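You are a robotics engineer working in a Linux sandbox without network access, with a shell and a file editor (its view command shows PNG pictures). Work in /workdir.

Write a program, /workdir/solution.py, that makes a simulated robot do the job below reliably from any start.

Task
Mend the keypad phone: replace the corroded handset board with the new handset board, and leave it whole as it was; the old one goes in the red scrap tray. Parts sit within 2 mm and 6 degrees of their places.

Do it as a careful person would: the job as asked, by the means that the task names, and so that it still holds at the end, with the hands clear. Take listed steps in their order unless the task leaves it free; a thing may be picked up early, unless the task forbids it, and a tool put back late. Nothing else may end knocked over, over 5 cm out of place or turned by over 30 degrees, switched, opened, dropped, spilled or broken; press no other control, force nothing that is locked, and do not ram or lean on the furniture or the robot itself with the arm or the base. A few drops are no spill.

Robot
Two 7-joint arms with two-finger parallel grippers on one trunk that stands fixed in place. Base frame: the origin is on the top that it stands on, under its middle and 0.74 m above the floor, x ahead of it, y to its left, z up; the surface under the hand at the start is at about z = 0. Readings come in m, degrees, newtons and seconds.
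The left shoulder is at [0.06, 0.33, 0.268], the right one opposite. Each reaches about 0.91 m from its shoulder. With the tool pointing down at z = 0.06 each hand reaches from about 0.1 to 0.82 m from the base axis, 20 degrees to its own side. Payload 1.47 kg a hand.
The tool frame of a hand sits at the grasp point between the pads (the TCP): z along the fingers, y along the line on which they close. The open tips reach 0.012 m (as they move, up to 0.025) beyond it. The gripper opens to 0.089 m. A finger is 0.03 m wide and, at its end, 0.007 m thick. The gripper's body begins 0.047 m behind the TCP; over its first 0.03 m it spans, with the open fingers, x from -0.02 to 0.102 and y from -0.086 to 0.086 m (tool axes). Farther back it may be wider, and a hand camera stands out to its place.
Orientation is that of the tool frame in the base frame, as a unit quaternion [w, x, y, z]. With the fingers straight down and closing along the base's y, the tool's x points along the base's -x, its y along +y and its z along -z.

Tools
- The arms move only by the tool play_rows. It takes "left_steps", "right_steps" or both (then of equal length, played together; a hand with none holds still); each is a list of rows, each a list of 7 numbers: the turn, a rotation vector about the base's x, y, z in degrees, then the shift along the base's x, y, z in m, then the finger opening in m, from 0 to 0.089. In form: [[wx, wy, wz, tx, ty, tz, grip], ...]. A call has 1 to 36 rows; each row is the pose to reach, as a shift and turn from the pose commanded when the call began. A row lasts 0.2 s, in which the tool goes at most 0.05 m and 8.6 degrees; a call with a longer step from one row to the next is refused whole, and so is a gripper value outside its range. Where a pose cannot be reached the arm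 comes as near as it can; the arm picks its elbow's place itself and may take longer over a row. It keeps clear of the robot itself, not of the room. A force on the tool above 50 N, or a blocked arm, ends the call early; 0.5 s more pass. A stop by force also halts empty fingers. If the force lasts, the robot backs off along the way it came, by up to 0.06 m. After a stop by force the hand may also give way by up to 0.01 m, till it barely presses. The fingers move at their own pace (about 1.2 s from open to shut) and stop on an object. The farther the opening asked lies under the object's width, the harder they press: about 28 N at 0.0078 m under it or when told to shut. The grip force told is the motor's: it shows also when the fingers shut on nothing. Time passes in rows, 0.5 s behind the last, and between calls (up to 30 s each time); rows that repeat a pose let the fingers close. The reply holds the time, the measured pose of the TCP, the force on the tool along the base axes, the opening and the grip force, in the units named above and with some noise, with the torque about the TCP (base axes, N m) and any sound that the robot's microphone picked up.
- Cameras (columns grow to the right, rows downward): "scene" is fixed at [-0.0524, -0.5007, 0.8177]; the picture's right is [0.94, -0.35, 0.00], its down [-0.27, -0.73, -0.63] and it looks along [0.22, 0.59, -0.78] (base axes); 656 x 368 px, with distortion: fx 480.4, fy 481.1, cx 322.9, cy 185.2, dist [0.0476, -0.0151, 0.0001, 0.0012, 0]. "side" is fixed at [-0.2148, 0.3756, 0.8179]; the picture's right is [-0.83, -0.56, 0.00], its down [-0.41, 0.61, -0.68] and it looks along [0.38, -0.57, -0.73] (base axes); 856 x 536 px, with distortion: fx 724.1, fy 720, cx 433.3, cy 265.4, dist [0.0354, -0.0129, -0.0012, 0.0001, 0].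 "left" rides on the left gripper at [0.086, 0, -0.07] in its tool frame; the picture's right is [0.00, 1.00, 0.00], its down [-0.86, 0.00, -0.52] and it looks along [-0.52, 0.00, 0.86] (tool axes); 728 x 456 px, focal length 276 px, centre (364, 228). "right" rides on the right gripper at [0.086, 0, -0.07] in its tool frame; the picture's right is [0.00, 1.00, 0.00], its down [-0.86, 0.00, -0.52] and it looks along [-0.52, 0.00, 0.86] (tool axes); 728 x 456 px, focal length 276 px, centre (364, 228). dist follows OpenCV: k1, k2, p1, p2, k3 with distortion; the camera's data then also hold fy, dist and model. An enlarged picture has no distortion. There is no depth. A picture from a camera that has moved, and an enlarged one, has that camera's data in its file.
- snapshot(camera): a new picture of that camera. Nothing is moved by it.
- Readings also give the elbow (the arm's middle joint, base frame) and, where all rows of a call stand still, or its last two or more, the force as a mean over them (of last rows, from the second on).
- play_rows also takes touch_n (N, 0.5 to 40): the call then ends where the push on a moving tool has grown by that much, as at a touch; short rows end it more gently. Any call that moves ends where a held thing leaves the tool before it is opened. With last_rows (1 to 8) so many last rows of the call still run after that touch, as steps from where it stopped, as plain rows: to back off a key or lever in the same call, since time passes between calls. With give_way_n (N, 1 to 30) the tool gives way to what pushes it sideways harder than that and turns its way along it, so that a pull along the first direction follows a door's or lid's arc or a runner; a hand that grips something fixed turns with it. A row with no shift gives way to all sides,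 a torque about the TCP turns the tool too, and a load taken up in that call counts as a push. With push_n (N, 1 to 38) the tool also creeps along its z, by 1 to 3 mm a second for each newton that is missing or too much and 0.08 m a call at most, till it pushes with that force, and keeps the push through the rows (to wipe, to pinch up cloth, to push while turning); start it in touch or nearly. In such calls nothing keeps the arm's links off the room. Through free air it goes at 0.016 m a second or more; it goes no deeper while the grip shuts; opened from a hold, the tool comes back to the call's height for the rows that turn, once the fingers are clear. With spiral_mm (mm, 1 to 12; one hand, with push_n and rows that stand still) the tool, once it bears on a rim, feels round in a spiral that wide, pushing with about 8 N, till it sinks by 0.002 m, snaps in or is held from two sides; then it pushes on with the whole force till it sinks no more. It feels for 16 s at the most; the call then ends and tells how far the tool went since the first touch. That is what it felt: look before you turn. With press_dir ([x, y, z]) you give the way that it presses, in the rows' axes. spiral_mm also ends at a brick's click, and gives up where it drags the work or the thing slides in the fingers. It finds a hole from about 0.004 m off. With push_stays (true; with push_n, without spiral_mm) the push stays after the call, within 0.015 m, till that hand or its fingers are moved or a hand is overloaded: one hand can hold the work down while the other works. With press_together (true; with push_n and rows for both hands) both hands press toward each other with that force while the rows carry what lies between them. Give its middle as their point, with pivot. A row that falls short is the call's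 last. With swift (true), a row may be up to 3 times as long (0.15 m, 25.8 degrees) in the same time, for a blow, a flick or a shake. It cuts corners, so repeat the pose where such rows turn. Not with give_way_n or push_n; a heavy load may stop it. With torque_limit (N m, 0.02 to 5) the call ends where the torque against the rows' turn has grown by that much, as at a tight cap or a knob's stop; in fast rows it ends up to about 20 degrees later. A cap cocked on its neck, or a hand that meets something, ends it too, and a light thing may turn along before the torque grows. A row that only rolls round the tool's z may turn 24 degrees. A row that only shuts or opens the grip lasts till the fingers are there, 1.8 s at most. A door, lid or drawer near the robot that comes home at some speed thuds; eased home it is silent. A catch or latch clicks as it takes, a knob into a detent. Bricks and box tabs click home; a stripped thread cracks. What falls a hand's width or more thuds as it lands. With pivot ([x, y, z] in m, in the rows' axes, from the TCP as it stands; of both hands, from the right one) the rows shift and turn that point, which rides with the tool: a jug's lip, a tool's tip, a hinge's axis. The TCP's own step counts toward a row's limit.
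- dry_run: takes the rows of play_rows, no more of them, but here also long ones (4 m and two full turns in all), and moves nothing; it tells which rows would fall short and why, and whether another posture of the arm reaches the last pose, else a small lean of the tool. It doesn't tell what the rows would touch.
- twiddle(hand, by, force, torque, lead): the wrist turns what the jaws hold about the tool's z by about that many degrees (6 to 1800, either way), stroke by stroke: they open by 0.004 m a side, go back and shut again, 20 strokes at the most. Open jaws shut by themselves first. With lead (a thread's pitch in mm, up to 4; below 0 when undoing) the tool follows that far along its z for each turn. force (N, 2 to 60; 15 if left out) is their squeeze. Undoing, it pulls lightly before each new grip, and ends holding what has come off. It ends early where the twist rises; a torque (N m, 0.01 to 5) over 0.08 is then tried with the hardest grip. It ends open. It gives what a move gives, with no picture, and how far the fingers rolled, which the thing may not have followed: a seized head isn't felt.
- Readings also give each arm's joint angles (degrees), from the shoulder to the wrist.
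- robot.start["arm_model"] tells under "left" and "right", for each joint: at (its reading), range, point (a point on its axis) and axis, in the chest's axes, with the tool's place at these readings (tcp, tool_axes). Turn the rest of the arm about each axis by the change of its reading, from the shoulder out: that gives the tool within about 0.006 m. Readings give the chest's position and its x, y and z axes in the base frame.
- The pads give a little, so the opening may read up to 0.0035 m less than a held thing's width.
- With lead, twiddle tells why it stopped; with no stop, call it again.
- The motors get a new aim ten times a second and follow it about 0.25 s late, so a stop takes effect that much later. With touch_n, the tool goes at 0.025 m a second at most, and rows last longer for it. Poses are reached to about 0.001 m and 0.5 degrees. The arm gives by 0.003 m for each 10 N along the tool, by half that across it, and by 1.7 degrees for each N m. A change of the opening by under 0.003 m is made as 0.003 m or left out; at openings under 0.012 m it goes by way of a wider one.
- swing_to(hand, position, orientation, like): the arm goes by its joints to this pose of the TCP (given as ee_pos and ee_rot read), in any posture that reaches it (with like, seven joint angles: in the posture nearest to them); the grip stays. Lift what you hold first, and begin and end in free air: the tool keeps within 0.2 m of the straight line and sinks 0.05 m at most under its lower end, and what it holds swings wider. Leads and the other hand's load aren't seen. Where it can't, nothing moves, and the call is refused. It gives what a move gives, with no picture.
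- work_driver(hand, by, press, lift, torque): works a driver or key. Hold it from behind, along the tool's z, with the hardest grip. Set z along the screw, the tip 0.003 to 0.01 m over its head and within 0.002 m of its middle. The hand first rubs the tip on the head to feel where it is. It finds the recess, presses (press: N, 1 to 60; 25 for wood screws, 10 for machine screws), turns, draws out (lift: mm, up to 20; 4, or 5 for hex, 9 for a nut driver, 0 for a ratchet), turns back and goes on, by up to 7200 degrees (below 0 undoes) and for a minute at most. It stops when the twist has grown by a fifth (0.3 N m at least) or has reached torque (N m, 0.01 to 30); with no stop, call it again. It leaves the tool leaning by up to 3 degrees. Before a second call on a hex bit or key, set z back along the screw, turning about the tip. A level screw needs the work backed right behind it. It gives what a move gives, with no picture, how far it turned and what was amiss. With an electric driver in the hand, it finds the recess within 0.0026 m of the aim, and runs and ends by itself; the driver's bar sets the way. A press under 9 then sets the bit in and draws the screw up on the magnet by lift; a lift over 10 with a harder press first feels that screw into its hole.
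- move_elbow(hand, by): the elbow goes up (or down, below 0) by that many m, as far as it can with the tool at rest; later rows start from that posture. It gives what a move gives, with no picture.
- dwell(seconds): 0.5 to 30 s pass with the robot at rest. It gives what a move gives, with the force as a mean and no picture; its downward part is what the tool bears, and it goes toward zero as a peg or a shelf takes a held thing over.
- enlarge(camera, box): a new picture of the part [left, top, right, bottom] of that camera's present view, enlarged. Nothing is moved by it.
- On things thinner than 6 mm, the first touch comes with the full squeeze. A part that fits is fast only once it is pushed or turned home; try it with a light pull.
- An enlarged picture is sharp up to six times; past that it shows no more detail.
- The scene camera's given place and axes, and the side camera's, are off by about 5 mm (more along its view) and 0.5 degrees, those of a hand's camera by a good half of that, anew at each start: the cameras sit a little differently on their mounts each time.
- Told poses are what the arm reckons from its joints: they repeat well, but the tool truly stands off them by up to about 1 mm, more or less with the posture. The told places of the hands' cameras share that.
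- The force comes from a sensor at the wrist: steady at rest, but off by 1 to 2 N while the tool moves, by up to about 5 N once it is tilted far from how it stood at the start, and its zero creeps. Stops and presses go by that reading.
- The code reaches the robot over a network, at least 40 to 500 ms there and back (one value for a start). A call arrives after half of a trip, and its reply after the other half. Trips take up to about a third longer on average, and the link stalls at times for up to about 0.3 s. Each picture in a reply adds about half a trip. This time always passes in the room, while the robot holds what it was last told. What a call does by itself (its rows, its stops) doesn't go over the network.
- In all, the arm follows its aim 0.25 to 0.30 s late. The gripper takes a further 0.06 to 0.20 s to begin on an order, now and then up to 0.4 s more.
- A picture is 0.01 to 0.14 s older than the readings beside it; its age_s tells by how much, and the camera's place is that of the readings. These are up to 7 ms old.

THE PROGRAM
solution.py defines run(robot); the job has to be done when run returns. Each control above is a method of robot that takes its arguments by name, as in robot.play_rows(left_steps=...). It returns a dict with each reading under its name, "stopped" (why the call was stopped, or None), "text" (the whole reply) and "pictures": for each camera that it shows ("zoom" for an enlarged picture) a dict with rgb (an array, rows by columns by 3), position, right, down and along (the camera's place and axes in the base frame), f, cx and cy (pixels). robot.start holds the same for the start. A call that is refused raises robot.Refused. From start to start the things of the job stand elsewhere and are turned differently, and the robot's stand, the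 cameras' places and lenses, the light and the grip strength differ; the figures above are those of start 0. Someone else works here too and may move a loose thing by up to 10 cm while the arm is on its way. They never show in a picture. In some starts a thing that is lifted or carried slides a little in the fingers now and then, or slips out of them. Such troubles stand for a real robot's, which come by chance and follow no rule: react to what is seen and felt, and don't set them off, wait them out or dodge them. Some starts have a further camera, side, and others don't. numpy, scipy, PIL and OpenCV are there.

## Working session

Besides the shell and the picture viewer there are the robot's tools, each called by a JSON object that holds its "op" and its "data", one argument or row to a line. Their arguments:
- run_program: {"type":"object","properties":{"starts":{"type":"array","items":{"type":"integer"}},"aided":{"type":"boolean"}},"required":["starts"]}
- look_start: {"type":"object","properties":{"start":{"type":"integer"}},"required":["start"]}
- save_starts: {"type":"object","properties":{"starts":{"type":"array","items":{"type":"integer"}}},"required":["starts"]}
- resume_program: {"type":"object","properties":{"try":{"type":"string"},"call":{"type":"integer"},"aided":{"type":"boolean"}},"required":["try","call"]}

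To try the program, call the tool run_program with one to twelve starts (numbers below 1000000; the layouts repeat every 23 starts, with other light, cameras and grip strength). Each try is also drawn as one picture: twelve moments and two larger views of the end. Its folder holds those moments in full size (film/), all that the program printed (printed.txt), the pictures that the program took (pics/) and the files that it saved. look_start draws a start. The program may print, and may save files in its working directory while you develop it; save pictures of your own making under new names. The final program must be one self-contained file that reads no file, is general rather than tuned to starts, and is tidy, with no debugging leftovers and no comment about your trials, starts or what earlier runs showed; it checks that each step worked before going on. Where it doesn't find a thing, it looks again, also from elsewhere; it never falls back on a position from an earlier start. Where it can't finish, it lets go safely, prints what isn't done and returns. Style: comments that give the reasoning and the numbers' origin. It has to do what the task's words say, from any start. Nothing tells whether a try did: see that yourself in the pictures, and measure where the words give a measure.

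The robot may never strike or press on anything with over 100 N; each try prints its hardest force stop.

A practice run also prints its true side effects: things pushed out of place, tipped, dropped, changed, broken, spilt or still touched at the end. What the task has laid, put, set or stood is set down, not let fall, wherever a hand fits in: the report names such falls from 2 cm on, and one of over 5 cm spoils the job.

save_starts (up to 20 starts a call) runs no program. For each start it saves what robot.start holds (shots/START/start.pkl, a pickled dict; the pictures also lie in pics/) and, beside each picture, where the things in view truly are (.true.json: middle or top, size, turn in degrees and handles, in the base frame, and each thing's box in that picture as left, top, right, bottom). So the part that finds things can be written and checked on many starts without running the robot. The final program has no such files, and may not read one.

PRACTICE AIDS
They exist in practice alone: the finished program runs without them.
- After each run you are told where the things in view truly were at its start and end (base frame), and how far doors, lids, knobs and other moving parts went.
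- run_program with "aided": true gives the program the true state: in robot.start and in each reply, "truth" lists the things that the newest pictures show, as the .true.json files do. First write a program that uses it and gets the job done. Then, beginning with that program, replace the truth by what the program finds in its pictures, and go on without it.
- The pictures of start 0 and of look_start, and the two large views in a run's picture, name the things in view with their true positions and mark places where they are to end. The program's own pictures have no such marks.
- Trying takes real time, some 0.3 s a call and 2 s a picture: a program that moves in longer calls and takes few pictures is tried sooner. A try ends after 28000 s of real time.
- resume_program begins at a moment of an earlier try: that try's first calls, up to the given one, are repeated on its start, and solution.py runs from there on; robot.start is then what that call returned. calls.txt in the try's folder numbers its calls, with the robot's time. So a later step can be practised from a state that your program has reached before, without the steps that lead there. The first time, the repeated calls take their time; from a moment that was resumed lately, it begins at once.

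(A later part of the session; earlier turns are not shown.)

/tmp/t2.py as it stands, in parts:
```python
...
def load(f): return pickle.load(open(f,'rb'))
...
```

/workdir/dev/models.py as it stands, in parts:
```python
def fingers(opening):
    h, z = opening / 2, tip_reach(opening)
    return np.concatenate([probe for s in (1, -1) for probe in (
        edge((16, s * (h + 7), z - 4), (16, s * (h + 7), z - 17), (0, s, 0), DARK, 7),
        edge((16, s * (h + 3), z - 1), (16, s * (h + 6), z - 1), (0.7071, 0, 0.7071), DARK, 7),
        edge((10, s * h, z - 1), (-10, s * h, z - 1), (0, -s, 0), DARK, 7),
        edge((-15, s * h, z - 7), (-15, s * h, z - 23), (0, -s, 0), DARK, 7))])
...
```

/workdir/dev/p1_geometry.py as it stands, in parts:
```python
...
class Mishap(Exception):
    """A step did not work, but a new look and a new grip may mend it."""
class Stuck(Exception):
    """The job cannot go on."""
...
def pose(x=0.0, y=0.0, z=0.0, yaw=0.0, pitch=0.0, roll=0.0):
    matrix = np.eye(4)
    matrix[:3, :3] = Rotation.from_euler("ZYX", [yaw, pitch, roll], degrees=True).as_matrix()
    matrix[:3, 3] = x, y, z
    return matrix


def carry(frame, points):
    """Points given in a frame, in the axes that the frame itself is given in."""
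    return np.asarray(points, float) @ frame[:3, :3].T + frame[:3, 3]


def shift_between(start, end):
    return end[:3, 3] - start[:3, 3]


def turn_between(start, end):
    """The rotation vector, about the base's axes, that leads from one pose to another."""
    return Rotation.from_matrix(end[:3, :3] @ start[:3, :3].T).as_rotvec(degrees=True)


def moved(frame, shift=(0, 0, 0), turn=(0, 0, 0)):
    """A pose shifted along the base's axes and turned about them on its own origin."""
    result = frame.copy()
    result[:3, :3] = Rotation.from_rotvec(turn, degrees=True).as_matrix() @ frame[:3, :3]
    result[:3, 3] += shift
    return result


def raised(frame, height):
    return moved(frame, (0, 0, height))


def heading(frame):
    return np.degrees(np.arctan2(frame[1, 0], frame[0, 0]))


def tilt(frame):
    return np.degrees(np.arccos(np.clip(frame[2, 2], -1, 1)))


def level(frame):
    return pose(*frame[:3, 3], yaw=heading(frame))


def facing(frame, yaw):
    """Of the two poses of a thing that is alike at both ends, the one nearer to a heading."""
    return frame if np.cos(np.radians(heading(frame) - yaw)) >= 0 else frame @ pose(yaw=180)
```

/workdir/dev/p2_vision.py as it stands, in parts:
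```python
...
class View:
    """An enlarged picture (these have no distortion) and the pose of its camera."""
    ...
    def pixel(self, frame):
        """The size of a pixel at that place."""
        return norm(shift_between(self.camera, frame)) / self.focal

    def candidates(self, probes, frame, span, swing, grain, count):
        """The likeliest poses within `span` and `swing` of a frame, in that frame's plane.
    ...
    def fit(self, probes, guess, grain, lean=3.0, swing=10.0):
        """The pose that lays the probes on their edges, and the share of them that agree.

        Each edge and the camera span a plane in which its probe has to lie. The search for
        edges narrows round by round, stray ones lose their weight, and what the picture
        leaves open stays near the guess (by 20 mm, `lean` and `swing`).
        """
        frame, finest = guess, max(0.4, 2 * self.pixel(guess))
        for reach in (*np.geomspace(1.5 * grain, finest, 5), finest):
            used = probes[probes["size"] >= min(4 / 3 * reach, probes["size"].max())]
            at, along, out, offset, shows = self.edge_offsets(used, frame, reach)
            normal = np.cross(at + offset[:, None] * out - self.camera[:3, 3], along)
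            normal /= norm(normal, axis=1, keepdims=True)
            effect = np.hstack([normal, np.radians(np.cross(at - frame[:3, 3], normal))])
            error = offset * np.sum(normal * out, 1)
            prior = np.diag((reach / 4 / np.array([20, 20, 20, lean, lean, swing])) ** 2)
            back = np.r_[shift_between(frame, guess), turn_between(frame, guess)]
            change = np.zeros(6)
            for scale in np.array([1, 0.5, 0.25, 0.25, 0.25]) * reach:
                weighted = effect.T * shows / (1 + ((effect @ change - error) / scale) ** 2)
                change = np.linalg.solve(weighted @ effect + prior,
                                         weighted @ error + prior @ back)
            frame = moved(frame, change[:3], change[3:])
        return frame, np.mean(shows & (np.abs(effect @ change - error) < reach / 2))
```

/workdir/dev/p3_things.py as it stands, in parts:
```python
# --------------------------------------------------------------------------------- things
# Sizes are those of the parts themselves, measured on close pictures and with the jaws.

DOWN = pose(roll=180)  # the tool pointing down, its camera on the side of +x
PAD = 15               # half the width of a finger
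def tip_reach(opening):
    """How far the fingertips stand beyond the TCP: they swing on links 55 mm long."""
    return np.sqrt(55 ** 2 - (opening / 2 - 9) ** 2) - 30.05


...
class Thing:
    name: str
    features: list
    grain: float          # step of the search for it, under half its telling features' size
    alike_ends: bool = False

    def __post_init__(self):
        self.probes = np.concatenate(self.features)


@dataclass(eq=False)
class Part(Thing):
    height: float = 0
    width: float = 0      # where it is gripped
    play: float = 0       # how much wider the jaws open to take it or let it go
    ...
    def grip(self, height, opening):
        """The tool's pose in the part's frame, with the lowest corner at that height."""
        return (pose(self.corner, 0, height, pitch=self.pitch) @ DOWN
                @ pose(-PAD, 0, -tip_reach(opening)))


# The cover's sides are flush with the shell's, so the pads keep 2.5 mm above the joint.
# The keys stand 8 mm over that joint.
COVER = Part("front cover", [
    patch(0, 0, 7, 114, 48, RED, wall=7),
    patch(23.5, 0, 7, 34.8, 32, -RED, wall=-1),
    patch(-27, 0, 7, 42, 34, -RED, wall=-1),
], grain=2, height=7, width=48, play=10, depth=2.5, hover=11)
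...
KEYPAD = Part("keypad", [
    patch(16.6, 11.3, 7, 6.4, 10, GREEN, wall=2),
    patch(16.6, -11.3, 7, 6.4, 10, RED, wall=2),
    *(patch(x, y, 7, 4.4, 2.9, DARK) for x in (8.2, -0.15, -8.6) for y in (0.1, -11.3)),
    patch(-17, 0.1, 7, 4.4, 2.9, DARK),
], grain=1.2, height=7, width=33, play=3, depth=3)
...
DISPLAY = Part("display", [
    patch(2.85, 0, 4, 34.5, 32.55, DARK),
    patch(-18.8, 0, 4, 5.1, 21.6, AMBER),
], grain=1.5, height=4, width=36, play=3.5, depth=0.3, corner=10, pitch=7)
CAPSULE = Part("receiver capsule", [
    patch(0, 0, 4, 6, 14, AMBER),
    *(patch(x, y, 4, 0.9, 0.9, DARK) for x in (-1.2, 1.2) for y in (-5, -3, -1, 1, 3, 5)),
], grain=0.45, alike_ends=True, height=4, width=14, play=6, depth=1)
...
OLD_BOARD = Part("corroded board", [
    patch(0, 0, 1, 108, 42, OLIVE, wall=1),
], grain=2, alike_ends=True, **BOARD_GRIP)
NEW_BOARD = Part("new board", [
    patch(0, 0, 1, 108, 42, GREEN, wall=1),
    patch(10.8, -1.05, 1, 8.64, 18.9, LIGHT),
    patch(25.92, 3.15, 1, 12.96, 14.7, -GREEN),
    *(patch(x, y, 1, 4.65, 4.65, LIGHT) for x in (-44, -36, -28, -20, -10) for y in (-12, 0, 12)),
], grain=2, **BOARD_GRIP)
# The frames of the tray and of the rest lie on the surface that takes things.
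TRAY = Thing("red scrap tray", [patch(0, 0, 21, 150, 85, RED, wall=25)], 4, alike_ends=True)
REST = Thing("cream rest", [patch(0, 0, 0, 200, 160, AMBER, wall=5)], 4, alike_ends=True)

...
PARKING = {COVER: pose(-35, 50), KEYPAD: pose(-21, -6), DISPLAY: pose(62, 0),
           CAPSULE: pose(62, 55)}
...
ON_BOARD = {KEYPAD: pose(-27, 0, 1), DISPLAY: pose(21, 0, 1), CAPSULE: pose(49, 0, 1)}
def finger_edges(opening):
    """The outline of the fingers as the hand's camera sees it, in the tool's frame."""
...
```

```bash
cd /workdir; python3 - <<'E'
import re
p='dev/p2_vision.py'; s=open(p).read()
s=s.replace("frame, finest = guess, max(0.4, 2 * self.pixel(guess))","frame, finest = guess, max(0.4, grain / 5, 2 * self.pixel(guess))")
open(p,'w').write(s)
E
cat > dev/p4_hand.py <<'E'
# ---------------------------------------------------------------------------------- a hand

MOUNT = pose(86.2, 0, -70.3, pitch=-31.13) @ pose(yaw=90)  # the camera in the tool's frame
TRAVEL = 66   # TCP height at which fingers and load clear the keys, the highest thing at 34
SURVEY = 190  # TCP height from which one picture covers most of the mat
OVERHEAD = 350  # TCP height that clears the leaflet (265 mm), also where a swing sags
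ACROSS = [66, -20, 0, 145, 0, 55, 66]  # joint angles of either arm reaching across, elbow up
FITS = 0.65   # share of a thing's probes that have to agree; look-alikes stay below it


class Hand:
    def __init__(self, robot, side):
        self.robot, self.side = robot, side
        self.outward = 1 if side == "left" else -1
        self.read(robot.start)
        self.opening = 89
        self.lens = robot.start["pictures"][side]
        self.mount, self.mount_error = MOUNT, np.eye(4)
        self.held = self.grip = None  # the part in the jaws and its pose in the tool's frame

    # ---- moving

    def read(self, reply):
        w, x, y, z = reply[f"{self.side}_ee_rot"]
        self.tool = pose(*np.multiply(reply[f"{self.side}_ee_pos"], 1000))
        self.tool[:3, :3] = Rotation.from_quat([x, y, z, w]).as_matrix()
        self.width = 1000 * reply[f"{self.side}_grip_width"]
        self.squeeze = reply[f"{self.side}_finger_force"]
        self.told = reply["text"]

    def play(self, poses, touch=None):
        """Pass through poses, a row each. Tells whether a touch ended it.

        Rows count from the last reading, so an error in one call never adds to the next.
        """
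        rows = [[*turn_between(self.tool, p), *shift_between(self.tool, p) / 1000,
                 self.opening / 1000] for p in poses]
        options = {"touch_n": touch} if touch else {}
        reply = self.robot.play_rows(**{f"{self.side}_steps": np.array(rows).tolist()}, **options)
        self.read(reply)
        if self.held and not self.holds(self.held):
            raise Mishap(f"the {self.held.name} slipped out of the fingers")
        if reply["stopped"] and not touch:
            raise Mishap(f"the {self.side} hand was stopped: {reply['stopped']}")
        return bool(reply["stopped"])

    def move(self, *targets, stride=30.0, touch=None):
        """Go through poses in straight lines, resting a row at each so as to cut no corner."""
        poses = [self.tool]
        for target in targets:
            start = poses[-1]
            shift, turn = shift_between(start, target), turn_between(start, target)
            count = int(max(norm(shift) / stride, norm(turn) / 7)) + 1
            poses += [moved(start, shift * k, turn * k) for k in np.arange(1, count + 1) / count]
            poses.append(target)
        for first in range(1, len(poses), 36):
            if self.play(poses[first:first + 36], touch):
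                return True
            if norm(shift_between(self.tool, poses[first:first + 36][-1])) > 5 + stride / 10:
                raise Mishap(f"the {self.side} hand cannot reach there")
        return False

    def travel(self, target):
        """Go to a pose over the top of all things on the mat; more gently with a load."""
        stride = 15 if self.held else 35
        if norm(shift_between(self.tool, target)[:2]) < 3:
            self.move(target, stride=stride)
        else:
            self.move(clear(self.tool), clear(target), target, stride=stride)

    def settle(self, target):
        """Come to within 0.35 mm and 0.25 degrees of a pose.

        The arm ignores steps under a millimetre and ends each longer one about half a
        millimetre off, so it steps aside and comes back until its reading is right.
        """
        for n in range(8):
            shift, turn = shift_between(self.tool, target), turn_between(self.tool, target)
            if np.abs(shift[:2]).max() < 0.35 and abs(turn[2]) < 0.25 and abs(shift[2]) < 1:
                return
            aside = moved(target, (2.5 * np.cos(2.4 * n), 2.5 * np.sin(2.4 * n), 1), (0, 0, 1))
            self.move(aside, target)

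    def lower(self, distance, force=1.5):
        """Go straight down till a touch; short rows keep the overshoot under a newton."""
        return self.move(raised(self.tool, -distance), stride=0.6, touch=force)

    def set_jaws(self, opening):
        self.opening = opening
        self.play([self.tool] * 3)

    def holds(self, part):
        return abs(self.width - part.width) < 3 and self.squeeze > 5

    def swing(self, target):
        x, y, z, w = Rotation.from_matrix(target[:3, :3]).as_quat().tolist()
        self.read(self.robot.swing_to(hand=self.side, position=(target[:3, 3] / 1000).tolist(),
                                      orientation=[w, x, y, z], like=ACROSS))

    def park(self):
        """Go up and out to the arm's own side, where the other arm has the whole mat."""
        self.move(raised(self.tool, max(0, OVERHEAD - self.tool[2, 3])), stride=40)
        self.swing(pose(330, 520 * self.outward, OVERHEAD, yaw=90 * self.outward) @ DOWN)

    def enter(self):
        self.swing(pose(230, 0, OVERHEAD) @ DOWN)

    # ---- looking

    def view(self, points=None):
        """A picture enlarged round points in space, or else the camera's whole view."""
        size = np.array(self.lens["rgb"].shape[1::-1])
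        middle, share = size / 2, 1
        if points is not None:
            local = carry(inv(self.tool @ self.mount @ self.mount_error), points)
            pixels = (self.lens["cx"], self.lens["cy"]) + self.lens["f"] * local[:, :2] / local[:, 2:]
            share = np.clip((np.ptp(pixels, axis=0) / size).max(), 1 / 6, 1)  # sharp to six times
            middle = (pixels.min(0) + pixels.max(0)) / 2
        corner = np.clip(middle - share * size / 2, 0, (1 - share) * size)
        box = np.rint([*corner, *corner + share * size]).astype(int).tolist()
        view = View(self.robot.enlarge(camera=self.side, box=box)["pictures"]["zoom"],
                    self.mount_error)
        self.tool = view.told @ inv(self.mount)
        return view

    def calibrate(self):
        """Find how the camera really sits on its mount, from where it sees the fingers."""
        self.opening = 50  # all of both fingers' outline shows
        for vantage in self.vantages(MIDDLE):
            self.travel(vantage)
            self.set_jaws(self.opening)
            probes, tool = finger_edges(self.width), self.tool
            view = self.view(bounds(probes, tool, 8))
            # The mount is off by up to about 6 mm, but by only 0.3 degrees.
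            fits = [view.fit(probes, tool @ pose(z=z), 3.4, lean=0.3, swing=0.3) for z in (-4, 0, 4)]
            seen, quality = max(fits, key=lambda fit: fit[1])
            if quality > 0.85:
                self.mount = inv(tool) @ view.told
                self.mount_error = inv(view.told) @ tool @ inv(seen) @ view.told
                return
        raise Stuck(f"the {self.side} camera does not show its fingers clearly")

    def look(self, thing, guess, span=6, swing=10):
        """The thing's pose, if it shows near a guess from where the hand is now."""
        view = self.view(bounds(thing.probes, guess, span + 3))
        starts = [guess, *view.candidates(thing.probes, guess, span, swing, thing.grain, 3)]
        seen, quality = max((view.fit(thing.probes, start, thing.grain) for start in starts),
                            key=lambda fit: fit[1])
        return seen if quality >= FITS else None

    def vantages(self, near):
        """Poses for a wide look round a place, kept clear of the trunk and the leaflet."""
        for x, y in ((50, 0), (90, -110), (90, 110), (-20, 110), (-20, -110)):
            if self.held:  # a load stays low, as it might slip
                spot = carry(pose(*near[:3, 3], yaw=heading(self.tool)), (x, y, 0))
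                frame, height = self.tool, TRAVEL + 5
            else:
                spot, frame, height = near[:3, 3] + (x, y, 0), DOWN, SURVEY
            spot = np.clip(spot, (150, -300, height), (280, 300, height))
            yield moved(frame, spot - frame[:3, 3])

    def inspect(self, thing, guess):
        """Go over a thing and measure it from there."""
        for _ in range(2):
            self.travel(clear(level(guess) @ thing.stance()))
            seen = self.look(thing, guess, span=10, swing=15)
            if seen is None or norm(shift_between(guess, seen)) < 5:
                break
            guess = seen
        return seen

    def find(self, thing, expected=None):
        """A thing's pose from close by: where it is expected, or else wherever it shows."""
        if isinstance(thing, Part):
            self.opening = thing.width + thing.play
        if expected is not None:
            seen = self.inspect(thing, expected)
            if seen is not None:
                return seen
        near = MIDDLE if expected is None else expected
        grain = max(thing.grain, 1.4)  # a pixel of the wide view is about 1.2 mm
        for vantage in self.vantages(near):
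            self.travel(vantage)
            view = self.view()
            # Things lie on the mat or a rest (2 to 14 mm high) or on the phone (26 mm).
            fits = [view.fit(thing.probes, start, grain) for height in (7, 22) for start in
                    view.candidates(thing.probes, pose(*vantage[:2, 3], height), 220, 180, grain, 6)]
            for guess, quality in sorted(fits, key=lambda fit: -fit[1])[:4]:
                seen = self.look(thing, guess) if quality > 0.4 else None
                if seen is not None and thing.alike_ends:
                    seen = facing(seen, thing.usual_heading)
                if seen is not None and (seen := self.inspect(thing, seen)) is not None:
                    return seen
        raise Stuck(f"the {thing.name} is nowhere to be seen")

    # ---- handling

    def measure_grip(self):
        """See where the held part sits in the fingers now; it may have slid."""
        seen = self.look(self.held, self.tool @ self.grip, span=10, swing=15)
        if seen is None:
            raise Mishap(f"the {self.held.name} does not show in the fingers")
        self.grip = inv(self.tool) @ seen

    def pick(self, part, place):
        """Take a part that the hand stands over, and lift it clear."""
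        place = place if tilt(place) > 4 else level(place)
        self.opening = part.width + part.play
        self.travel(place @ part.grip(part.height + 3, self.opening))
        self.settle(place @ part.grip(part.height + 3, self.opening))
        # Down to the grip's depth and a little more, or till the fingertips stand on
        # something; they reach farther as they shut.
        target = place @ part.grip(part.depth, part.width)
        self.lower(self.tool[2, 3] - target[2, 3] + 0.8)
        short = self.tool[2, 3] - target[2, 3]
        if short > 1.8:
            raise Mishap(f"the fingers meet something {short:.1f} mm above the {part.name}")
        if short < -0.5:
            self.move(raised(self.tool, -short))
        self.set_jaws(part.width - 6)  # about 23 N
        if not self.holds(part):
            raise Mishap(f"the jaws shut to {self.width:.1f} mm, not on the {part.name}")
        self.held, self.grip = part, inv(self.tool) @ place
        if self.move(raised(self.tool, 6), stride=1, touch=20):
            raise Mishap(f"the {part.name} does not come free")
        self.move(clear(self.tool), stride=10)
        self.measure_grip()

    def release(self):
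        part, self.held = self.held, None
        self.set_jaws(part.width + part.play)
        self.move(raised(self.tool, 8), clear(raised(self.tool, 8)), stride=4)

    def put_down(self, goal):
        """Set the held part on whatever surface lies at a place, by feel."""
        self.travel(clear(raised(goal, 12) @ inv(self.grip)))
        self.measure_grip()
        self.travel(raised(goal, 12) @ inv(self.grip))
        if not self.lower(20):
            raise Mishap(f"there is nothing under the {self.held.name} to put it on")
        place = self.tool @ self.grip
        self.release()
        return place

    def seat(self, goal):
        """Line the held part up over its seat and lower it in."""
        part, over = self.held, raised(goal, self.held.hover)
        self.travel(clear(over @ inv(self.grip)))
        self.measure_grip()
        for _ in range(4):
            self.travel(over @ inv(self.grip))
            self.settle(over @ inv(self.grip))
            self.measure_grip()
            if misfit(part, self.tool @ self.grip, over)[0] > 0.7:
                continue
            self.lower(part.hover + 2)
            if part is COVER:
                self.lower(10, force=25)
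            if misfit(part, self.tool @ self.grip, goal)[1] < 1.2:
                place = self.tool @ self.grip
                self.release()
                return place
            self.move(raised(self.tool, part.hover), stride=2)
            self.measure_grip()
        raise Mishap(f"the {part.name} does not go into its seat")

    def let_go(self):
        """After a mishap: set down what is still held, open and rise."""
        if self.held and self.holds(self.held):
            self.lower(self.tool[2, 3] - 20)
        place = self.tool @ self.grip if self.held else None
        self.held = None
        self.set_jaws(min(89, self.width + 6))
        self.move(clear(self.tool), stride=5)
        return place


E
cat > dev/p5_task.py <<'E'
# --------------------------------------------------------------------------------- the job

def transfer(hand, part, place, goal, exact):
    """Bring a part from about `place` to `goal`, till a look shows it there."""
    for _ in range(6):
        try:
            place = hand.find(part, place)
            aside, above = misfit(part, place, goal)
            if (aside < 1 and above < 1) if exact else (aside < 10 and above < 5):
                return place
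            hand.pick(part, place)
            place = hand.seat(goal) if exact else hand.put_down(goal)
        except Mishap as mishap:
            print(f"Trying again: {mishap}.")
            dropped = hand.let_go()
            place = place if dropped is None else dropped
    raise Stuck(f"the {part.name} does not get to its place")


def run(robot):
    left, right = Hand(robot, "left"), Hand(robot, "right")
    left.park()
    right.park()
    right.enter()
    right.calibrate()
    rest = level(right.find(REST))
    seats, places = {COVER: right.find(COVER)}, {}
    for part in (COVER, KEYPAD, DISPLAY, CAPSULE):
        if part is not COVER:
            seats[part] = right.find(part, seats[COVER] @ ON_BOARD[part])
        places[part] = transfer(right, part, seats[part], rest @ PARKING[part], False)
    right.find(OLD_BOARD, seats[COVER])
    right.park()
    left.enter()
    left.calibrate()
    tray = level(left.find(TRAY))
    new = left.find(NEW_BOARD)
    seat = left.find(OLD_BOARD, seats[COVER])
    transfer(left, OLD_BOARD, seat, tray, False)
    transfer(left, NEW_BOARD, new, seat, True)
    left.park()
    right.enter()
    right.find(NEW_BOARD, seats[COVER])
    for part in (CAPSULE, DISPLAY, KEYPAD, COVER):
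        transfer(right, part, places[part], seats[part], True)
    right.park()
E
python3 - <<'E'
p='/workdir/dev/p3_things.py'; s=open(p).read()
s=s.replace('''    alike_ends: bool = False

    def __post_init__(self):
        self.probes = np.concatenate(self.features)
''','''    alike_ends: bool = False
    usual_heading: float = 0
    seen_from: np.ndarray = None

    def __post_init__(self):
        self.probes = np.concatenate(self.features)

    def stance(self):
        return self.seen_from
''')
s=s.replace('''                @ pose(-PAD, 0, -tip_reach(opening)))
''','''                @ pose(-PAD, 0, -tip_reach(opening)))

    def stance(self):
        return self.grip(self.height + 8, self.width)
''')
s=s.replace('''wall=25)], 4, alike_ends=True)''','''wall=25)], 4, alike_ends=True,
             usual_heading=-90, seen_from=pose(35, 0, 65, pitch=12) @ DOWN)''')
s=s.replace('''wall=5)], 4, alike_ends=True)''','''wall=5)], 4, alike_ends=True,
             seen_from=pose(50, 0, 150) @ DOWN)''')
s+='''MIDDLE = pose(190, 0, 0)  # of the mat that both hands reach, where a search begins


def clear(tool):
    """A pose of the tool, raised if need be to the height for travelling."""
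    return raised(tool, max(0, TRAVEL - tool[2, 3]))


def bounds(probes, frame, margin):
    """The corners of a box round probes, with a margin on all sides."""
    low, high = probes["at"].min(0) - margin, probes["at"].max(0) + margin
    return carry(frame, [(x, y, z) for x in (low[0], high[0]) for y in (low[1], high[1])
                         for z in (low[2] + margin, high[2] - margin)])


def misfit(part, place, goal):
    """How far any point of a part lies aside of its goal, and how far above it."""
    if part.alike_ends:
        place = facing(place, heading(goal))
    off = carry(place, part.probes["at"]) - carry(goal, part.probes["at"])
    return norm(off[:, :2], axis=1).max(), off[:, 2].max()


'''
open(p,'w').write(s)
E
cat > dev/dbg.py <<'E'

# ======================= development only
import pickle, traceback
_log = open("log.txt", "w"); _n = [0]; _clock = [0]
def log(*a): _log.write(" ".join(str(x) for x in a) + "\n"); _log.flush()
def un(T):
    if T is None: return "None"
    a = Rotation.from_matrix(T[:3, :3]).as_euler("ZYX", degrees=True)
    return "(%.2f %.2f %.2f|%.2f %.2f %.2f)" % (*T[:3, 3], *a)
def _fmt(a):
    return a.name if isinstance(a, Thing) else un(a) if isinstance(a, np.ndarray) and a.shape == (4, 4) else ("%.2f" % a if isinstance(a, float) else str(a))
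_print = print
def print(*a): _print(*a); log("PRINT", *a)
_read = Hand.read
def read(self, reply):
    _read(self, reply); _clock[0] = reply["clock"]; s = self.side
    _n[0] += reply is not self.robot.start
    extra = [l for l in reply["text"].split("\n") if not l.startswith(("left_", "right_", "clock", "chest", "stopped")) and "joints allow" not in l and l.strip()]
    self.F = reply[s + "_contact_force"]; self.J = reply[s + "_joint angles"]
    log("      #%d t%.0f" % (_n[0], reply["clock"]), s[0], un(self.tool @ DOWN), "F", self.F, "w%.1f" % self.width, self.squeeze, (reply.get("stopped") or "")[:90], *(extra if reply is not self.robot.start else []))
Hand.read = read
_init = View.__init__
def init(self, picture, e):
    _init(self, picture, e); _n[0] += 1; self.n = _n[0]; self.best = []; View.last = self
    name = "v%03d" % _n[0]
    cv2.imwrite(name + ".jpg", picture["rgb"][:, :, ::-1], [1, 95])
    pickle.dump(({k: v for k, v in picture.items() if k != "rgb"}, e), open(name + ".pkl", "wb"))
View.__init__ = init
_fit = View.fit
def fit(self, *a, **k):
    r = _fit(self, *a, **k); self.best.append(round(float(r[1]), 2)); return r
View.fit = fit
def _wrap(name):
    f = getattr(Hand, name)
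    def g(self, *a, **k):
        if name not in ("look", "measure_grip"): log("  " if name in ("settle", "lower", "inspect") else "", ">", name, *map(_fmt, a), k or "")
        r = f(self, *a, **k)
        if name == "look": log("    look v%03d" % View.last.n, a[0].name, un(r), "q", View.last.best)
        if name == "measure_grip": log("    grip", un(inv(self.grip) @ DOWN))
        if name == "calibrate": log("    cal v%03d" % View.last.n, un(self.mount_error), un(self.mount), View.last.best)
        if name == "swing": log("    J", self.J)
        return r
    setattr(Hand, name, g)
for _name in "look measure_grip calibrate find pick seat put_down settle lower let_go swing".split(): _wrap(_name)
_misfit = misfit
def misfit(*a):
    r = _misfit(*a); log("    misfit %.2f %.2f" % r); return r
_run = run
def run(robot):
    try: _run(robot)
    except Exception: log(traceback.format_exc()); _print(traceback.format_exc()[-400:])
    log("END", _clock[0])
E
cat > dev/mk.sh <<'E'
#!/bin/bash
cd /workdir/dev; cat p1_geometry.py p2_vision.py p3_things.py p4_hand.py p5_task.py "$@" > /workdir/solution.py; python3 -c "import ast;ast.parse(open('/workdir/solution.py').read())"
E
dev/mk.sh dbg.py; python3 -c "exec(open('/workdir/solution.py').read())"; rm -f log.txt
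```

```text
(no output)
```

{"op": "run_program", "data": {
  "starts": [0]
}}

```text
start 0: the program ran to its end; ended at 739 s after 391 calls; force stops 0; side effects: none; picture: runs/015_start0/film.png
truly, at the start (base frame, m): new handset board middle [0.108, -0.139, 0.015], turned -98.0 degrees; keypad middle [0.163, 0.0, 0.031], turned -90.0 degrees; small display middle [0.211, 0.0, 0.029], turned -90.0 degrees; front cover middle [0.19, 0.0, 0.029], turned -90.0 degrees; scrap top [0.27, -0.207, 0.006], turned -84.0 degrees; leaflet middle [0.486, 0.122, 0.133], turned -89.0 degrees; red scrap tray middle [0.27, -0.207, 0.015], turned -84.0 degrees; washer middle [0.247, -0.447, 0.015], turned -90.0 degrees; washer middle [0.247, -0.492, 0.015], turned -90.0 degrees; clamp jaw middle [0.18, -0.451, 0.015], turned -90.0 degrees; purple board rest middle [0.103, -0.176, 0.008], turned -98.0 degrees; cream cover rest middle [0.185, 0.185, 0.008], turned -90.0 degrees; thumb nut middle [0.247, -0.56, 0.014], turned -90.0 degrees; grey clamp rest middle [0.185, -0.515, 0.008], turned -90.0 degrees
truly, at the end (base frame, m): new handset board middle [0.19, 0.0, 0.027], turned -90.0 degrees; keypad middle [0.165, 0.0, 0.031], turned -90.0 degrees; small display middle [0.212, 0.0, 0.029], turned -90.0 degrees; receiver capsule middle [0.239, 0.0, 0.029], turned -90.0 degrees; front cover middle [0.149, 0.235, 0.01], turned -90.0 degrees; corroded handset board middle [0.269, -0.204, 0.007], turned -174.0 degrees; scrap top [0.27, -0.207, 0.006], turned -84.0 degrees; cream cover rest middle [0.185, 0.185, 0.008], turned -90.0 degrees; purple board rest middle [0.103, -0.176, 0.008], turned -98.0 degrees; red scrap tray middle [0.27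, -0.207, 0.015], turned -84.0 degrees; leaflet middle [0.486, 0.122, 0.133], turned -89.0 degrees; brown return box right front ear middle [0.271, 0.631, 0.002], turned to -0.0 degrees (shut 90.0, open 0.0); mended orange phone middle [0.15, 0.465, 0.008], turned -90.0 degrees; brown return box inner wall middle [0.15, 0.577, 0.002], turned to -0.0 degrees (shut 90.0, open 0.0); brown return box wall top middle [0.15, 0.605, 0.002], turned to -0.0 degrees (shut 90.0, open 0.0); brown return box front wall middle [0.15, 0.632, 0.002], turned to -0.0 degrees (shut 90.0, open 0.0)
truly, parts that move: brown return box right front ear turns from 90 (shut) to 0 (open) degrees: -0 at the start, -0 to -0 on the way, -0 at the end; brown return box inner wall turns from 90 (shut) to 0 (open) degrees: -0 at the start, -0 to -0 on the way, -0 at the end; brown return box wall top turns from 90 (shut) to 0 (open) degrees: -0 at the start, -0 to -0 on the way, -0 at the end; brown return box front wall turns from 90 (shut) to 0 (open) degrees: -0 at the start, -0 to -0 on the way, -0 at the end; brown return box right side turns from 90 (shut) to 0 (open) degrees: 0 at the start, 0 to 0 on the way, 0 at the end
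Trying again: the receiver capsule does not go into its seat.

  File "solution.py", line 739, in run
    try: _run(robot)
         ~~~~^^^^^^^
  File "solution.py", line 688, in run
    transfer(right, part, places[part], seats[part], True)
    ~~~~~~~~^^^^^^^^^^^^^^^^^^^^^^^^^^^^^^^^^^^^^^^^^^^^^^
  File "solution.py", line 660, in transfer
    raise Stuck(f"the {part.name} does not get to its place")
<run_path>.Stuck: the keypad does not get to its place
```

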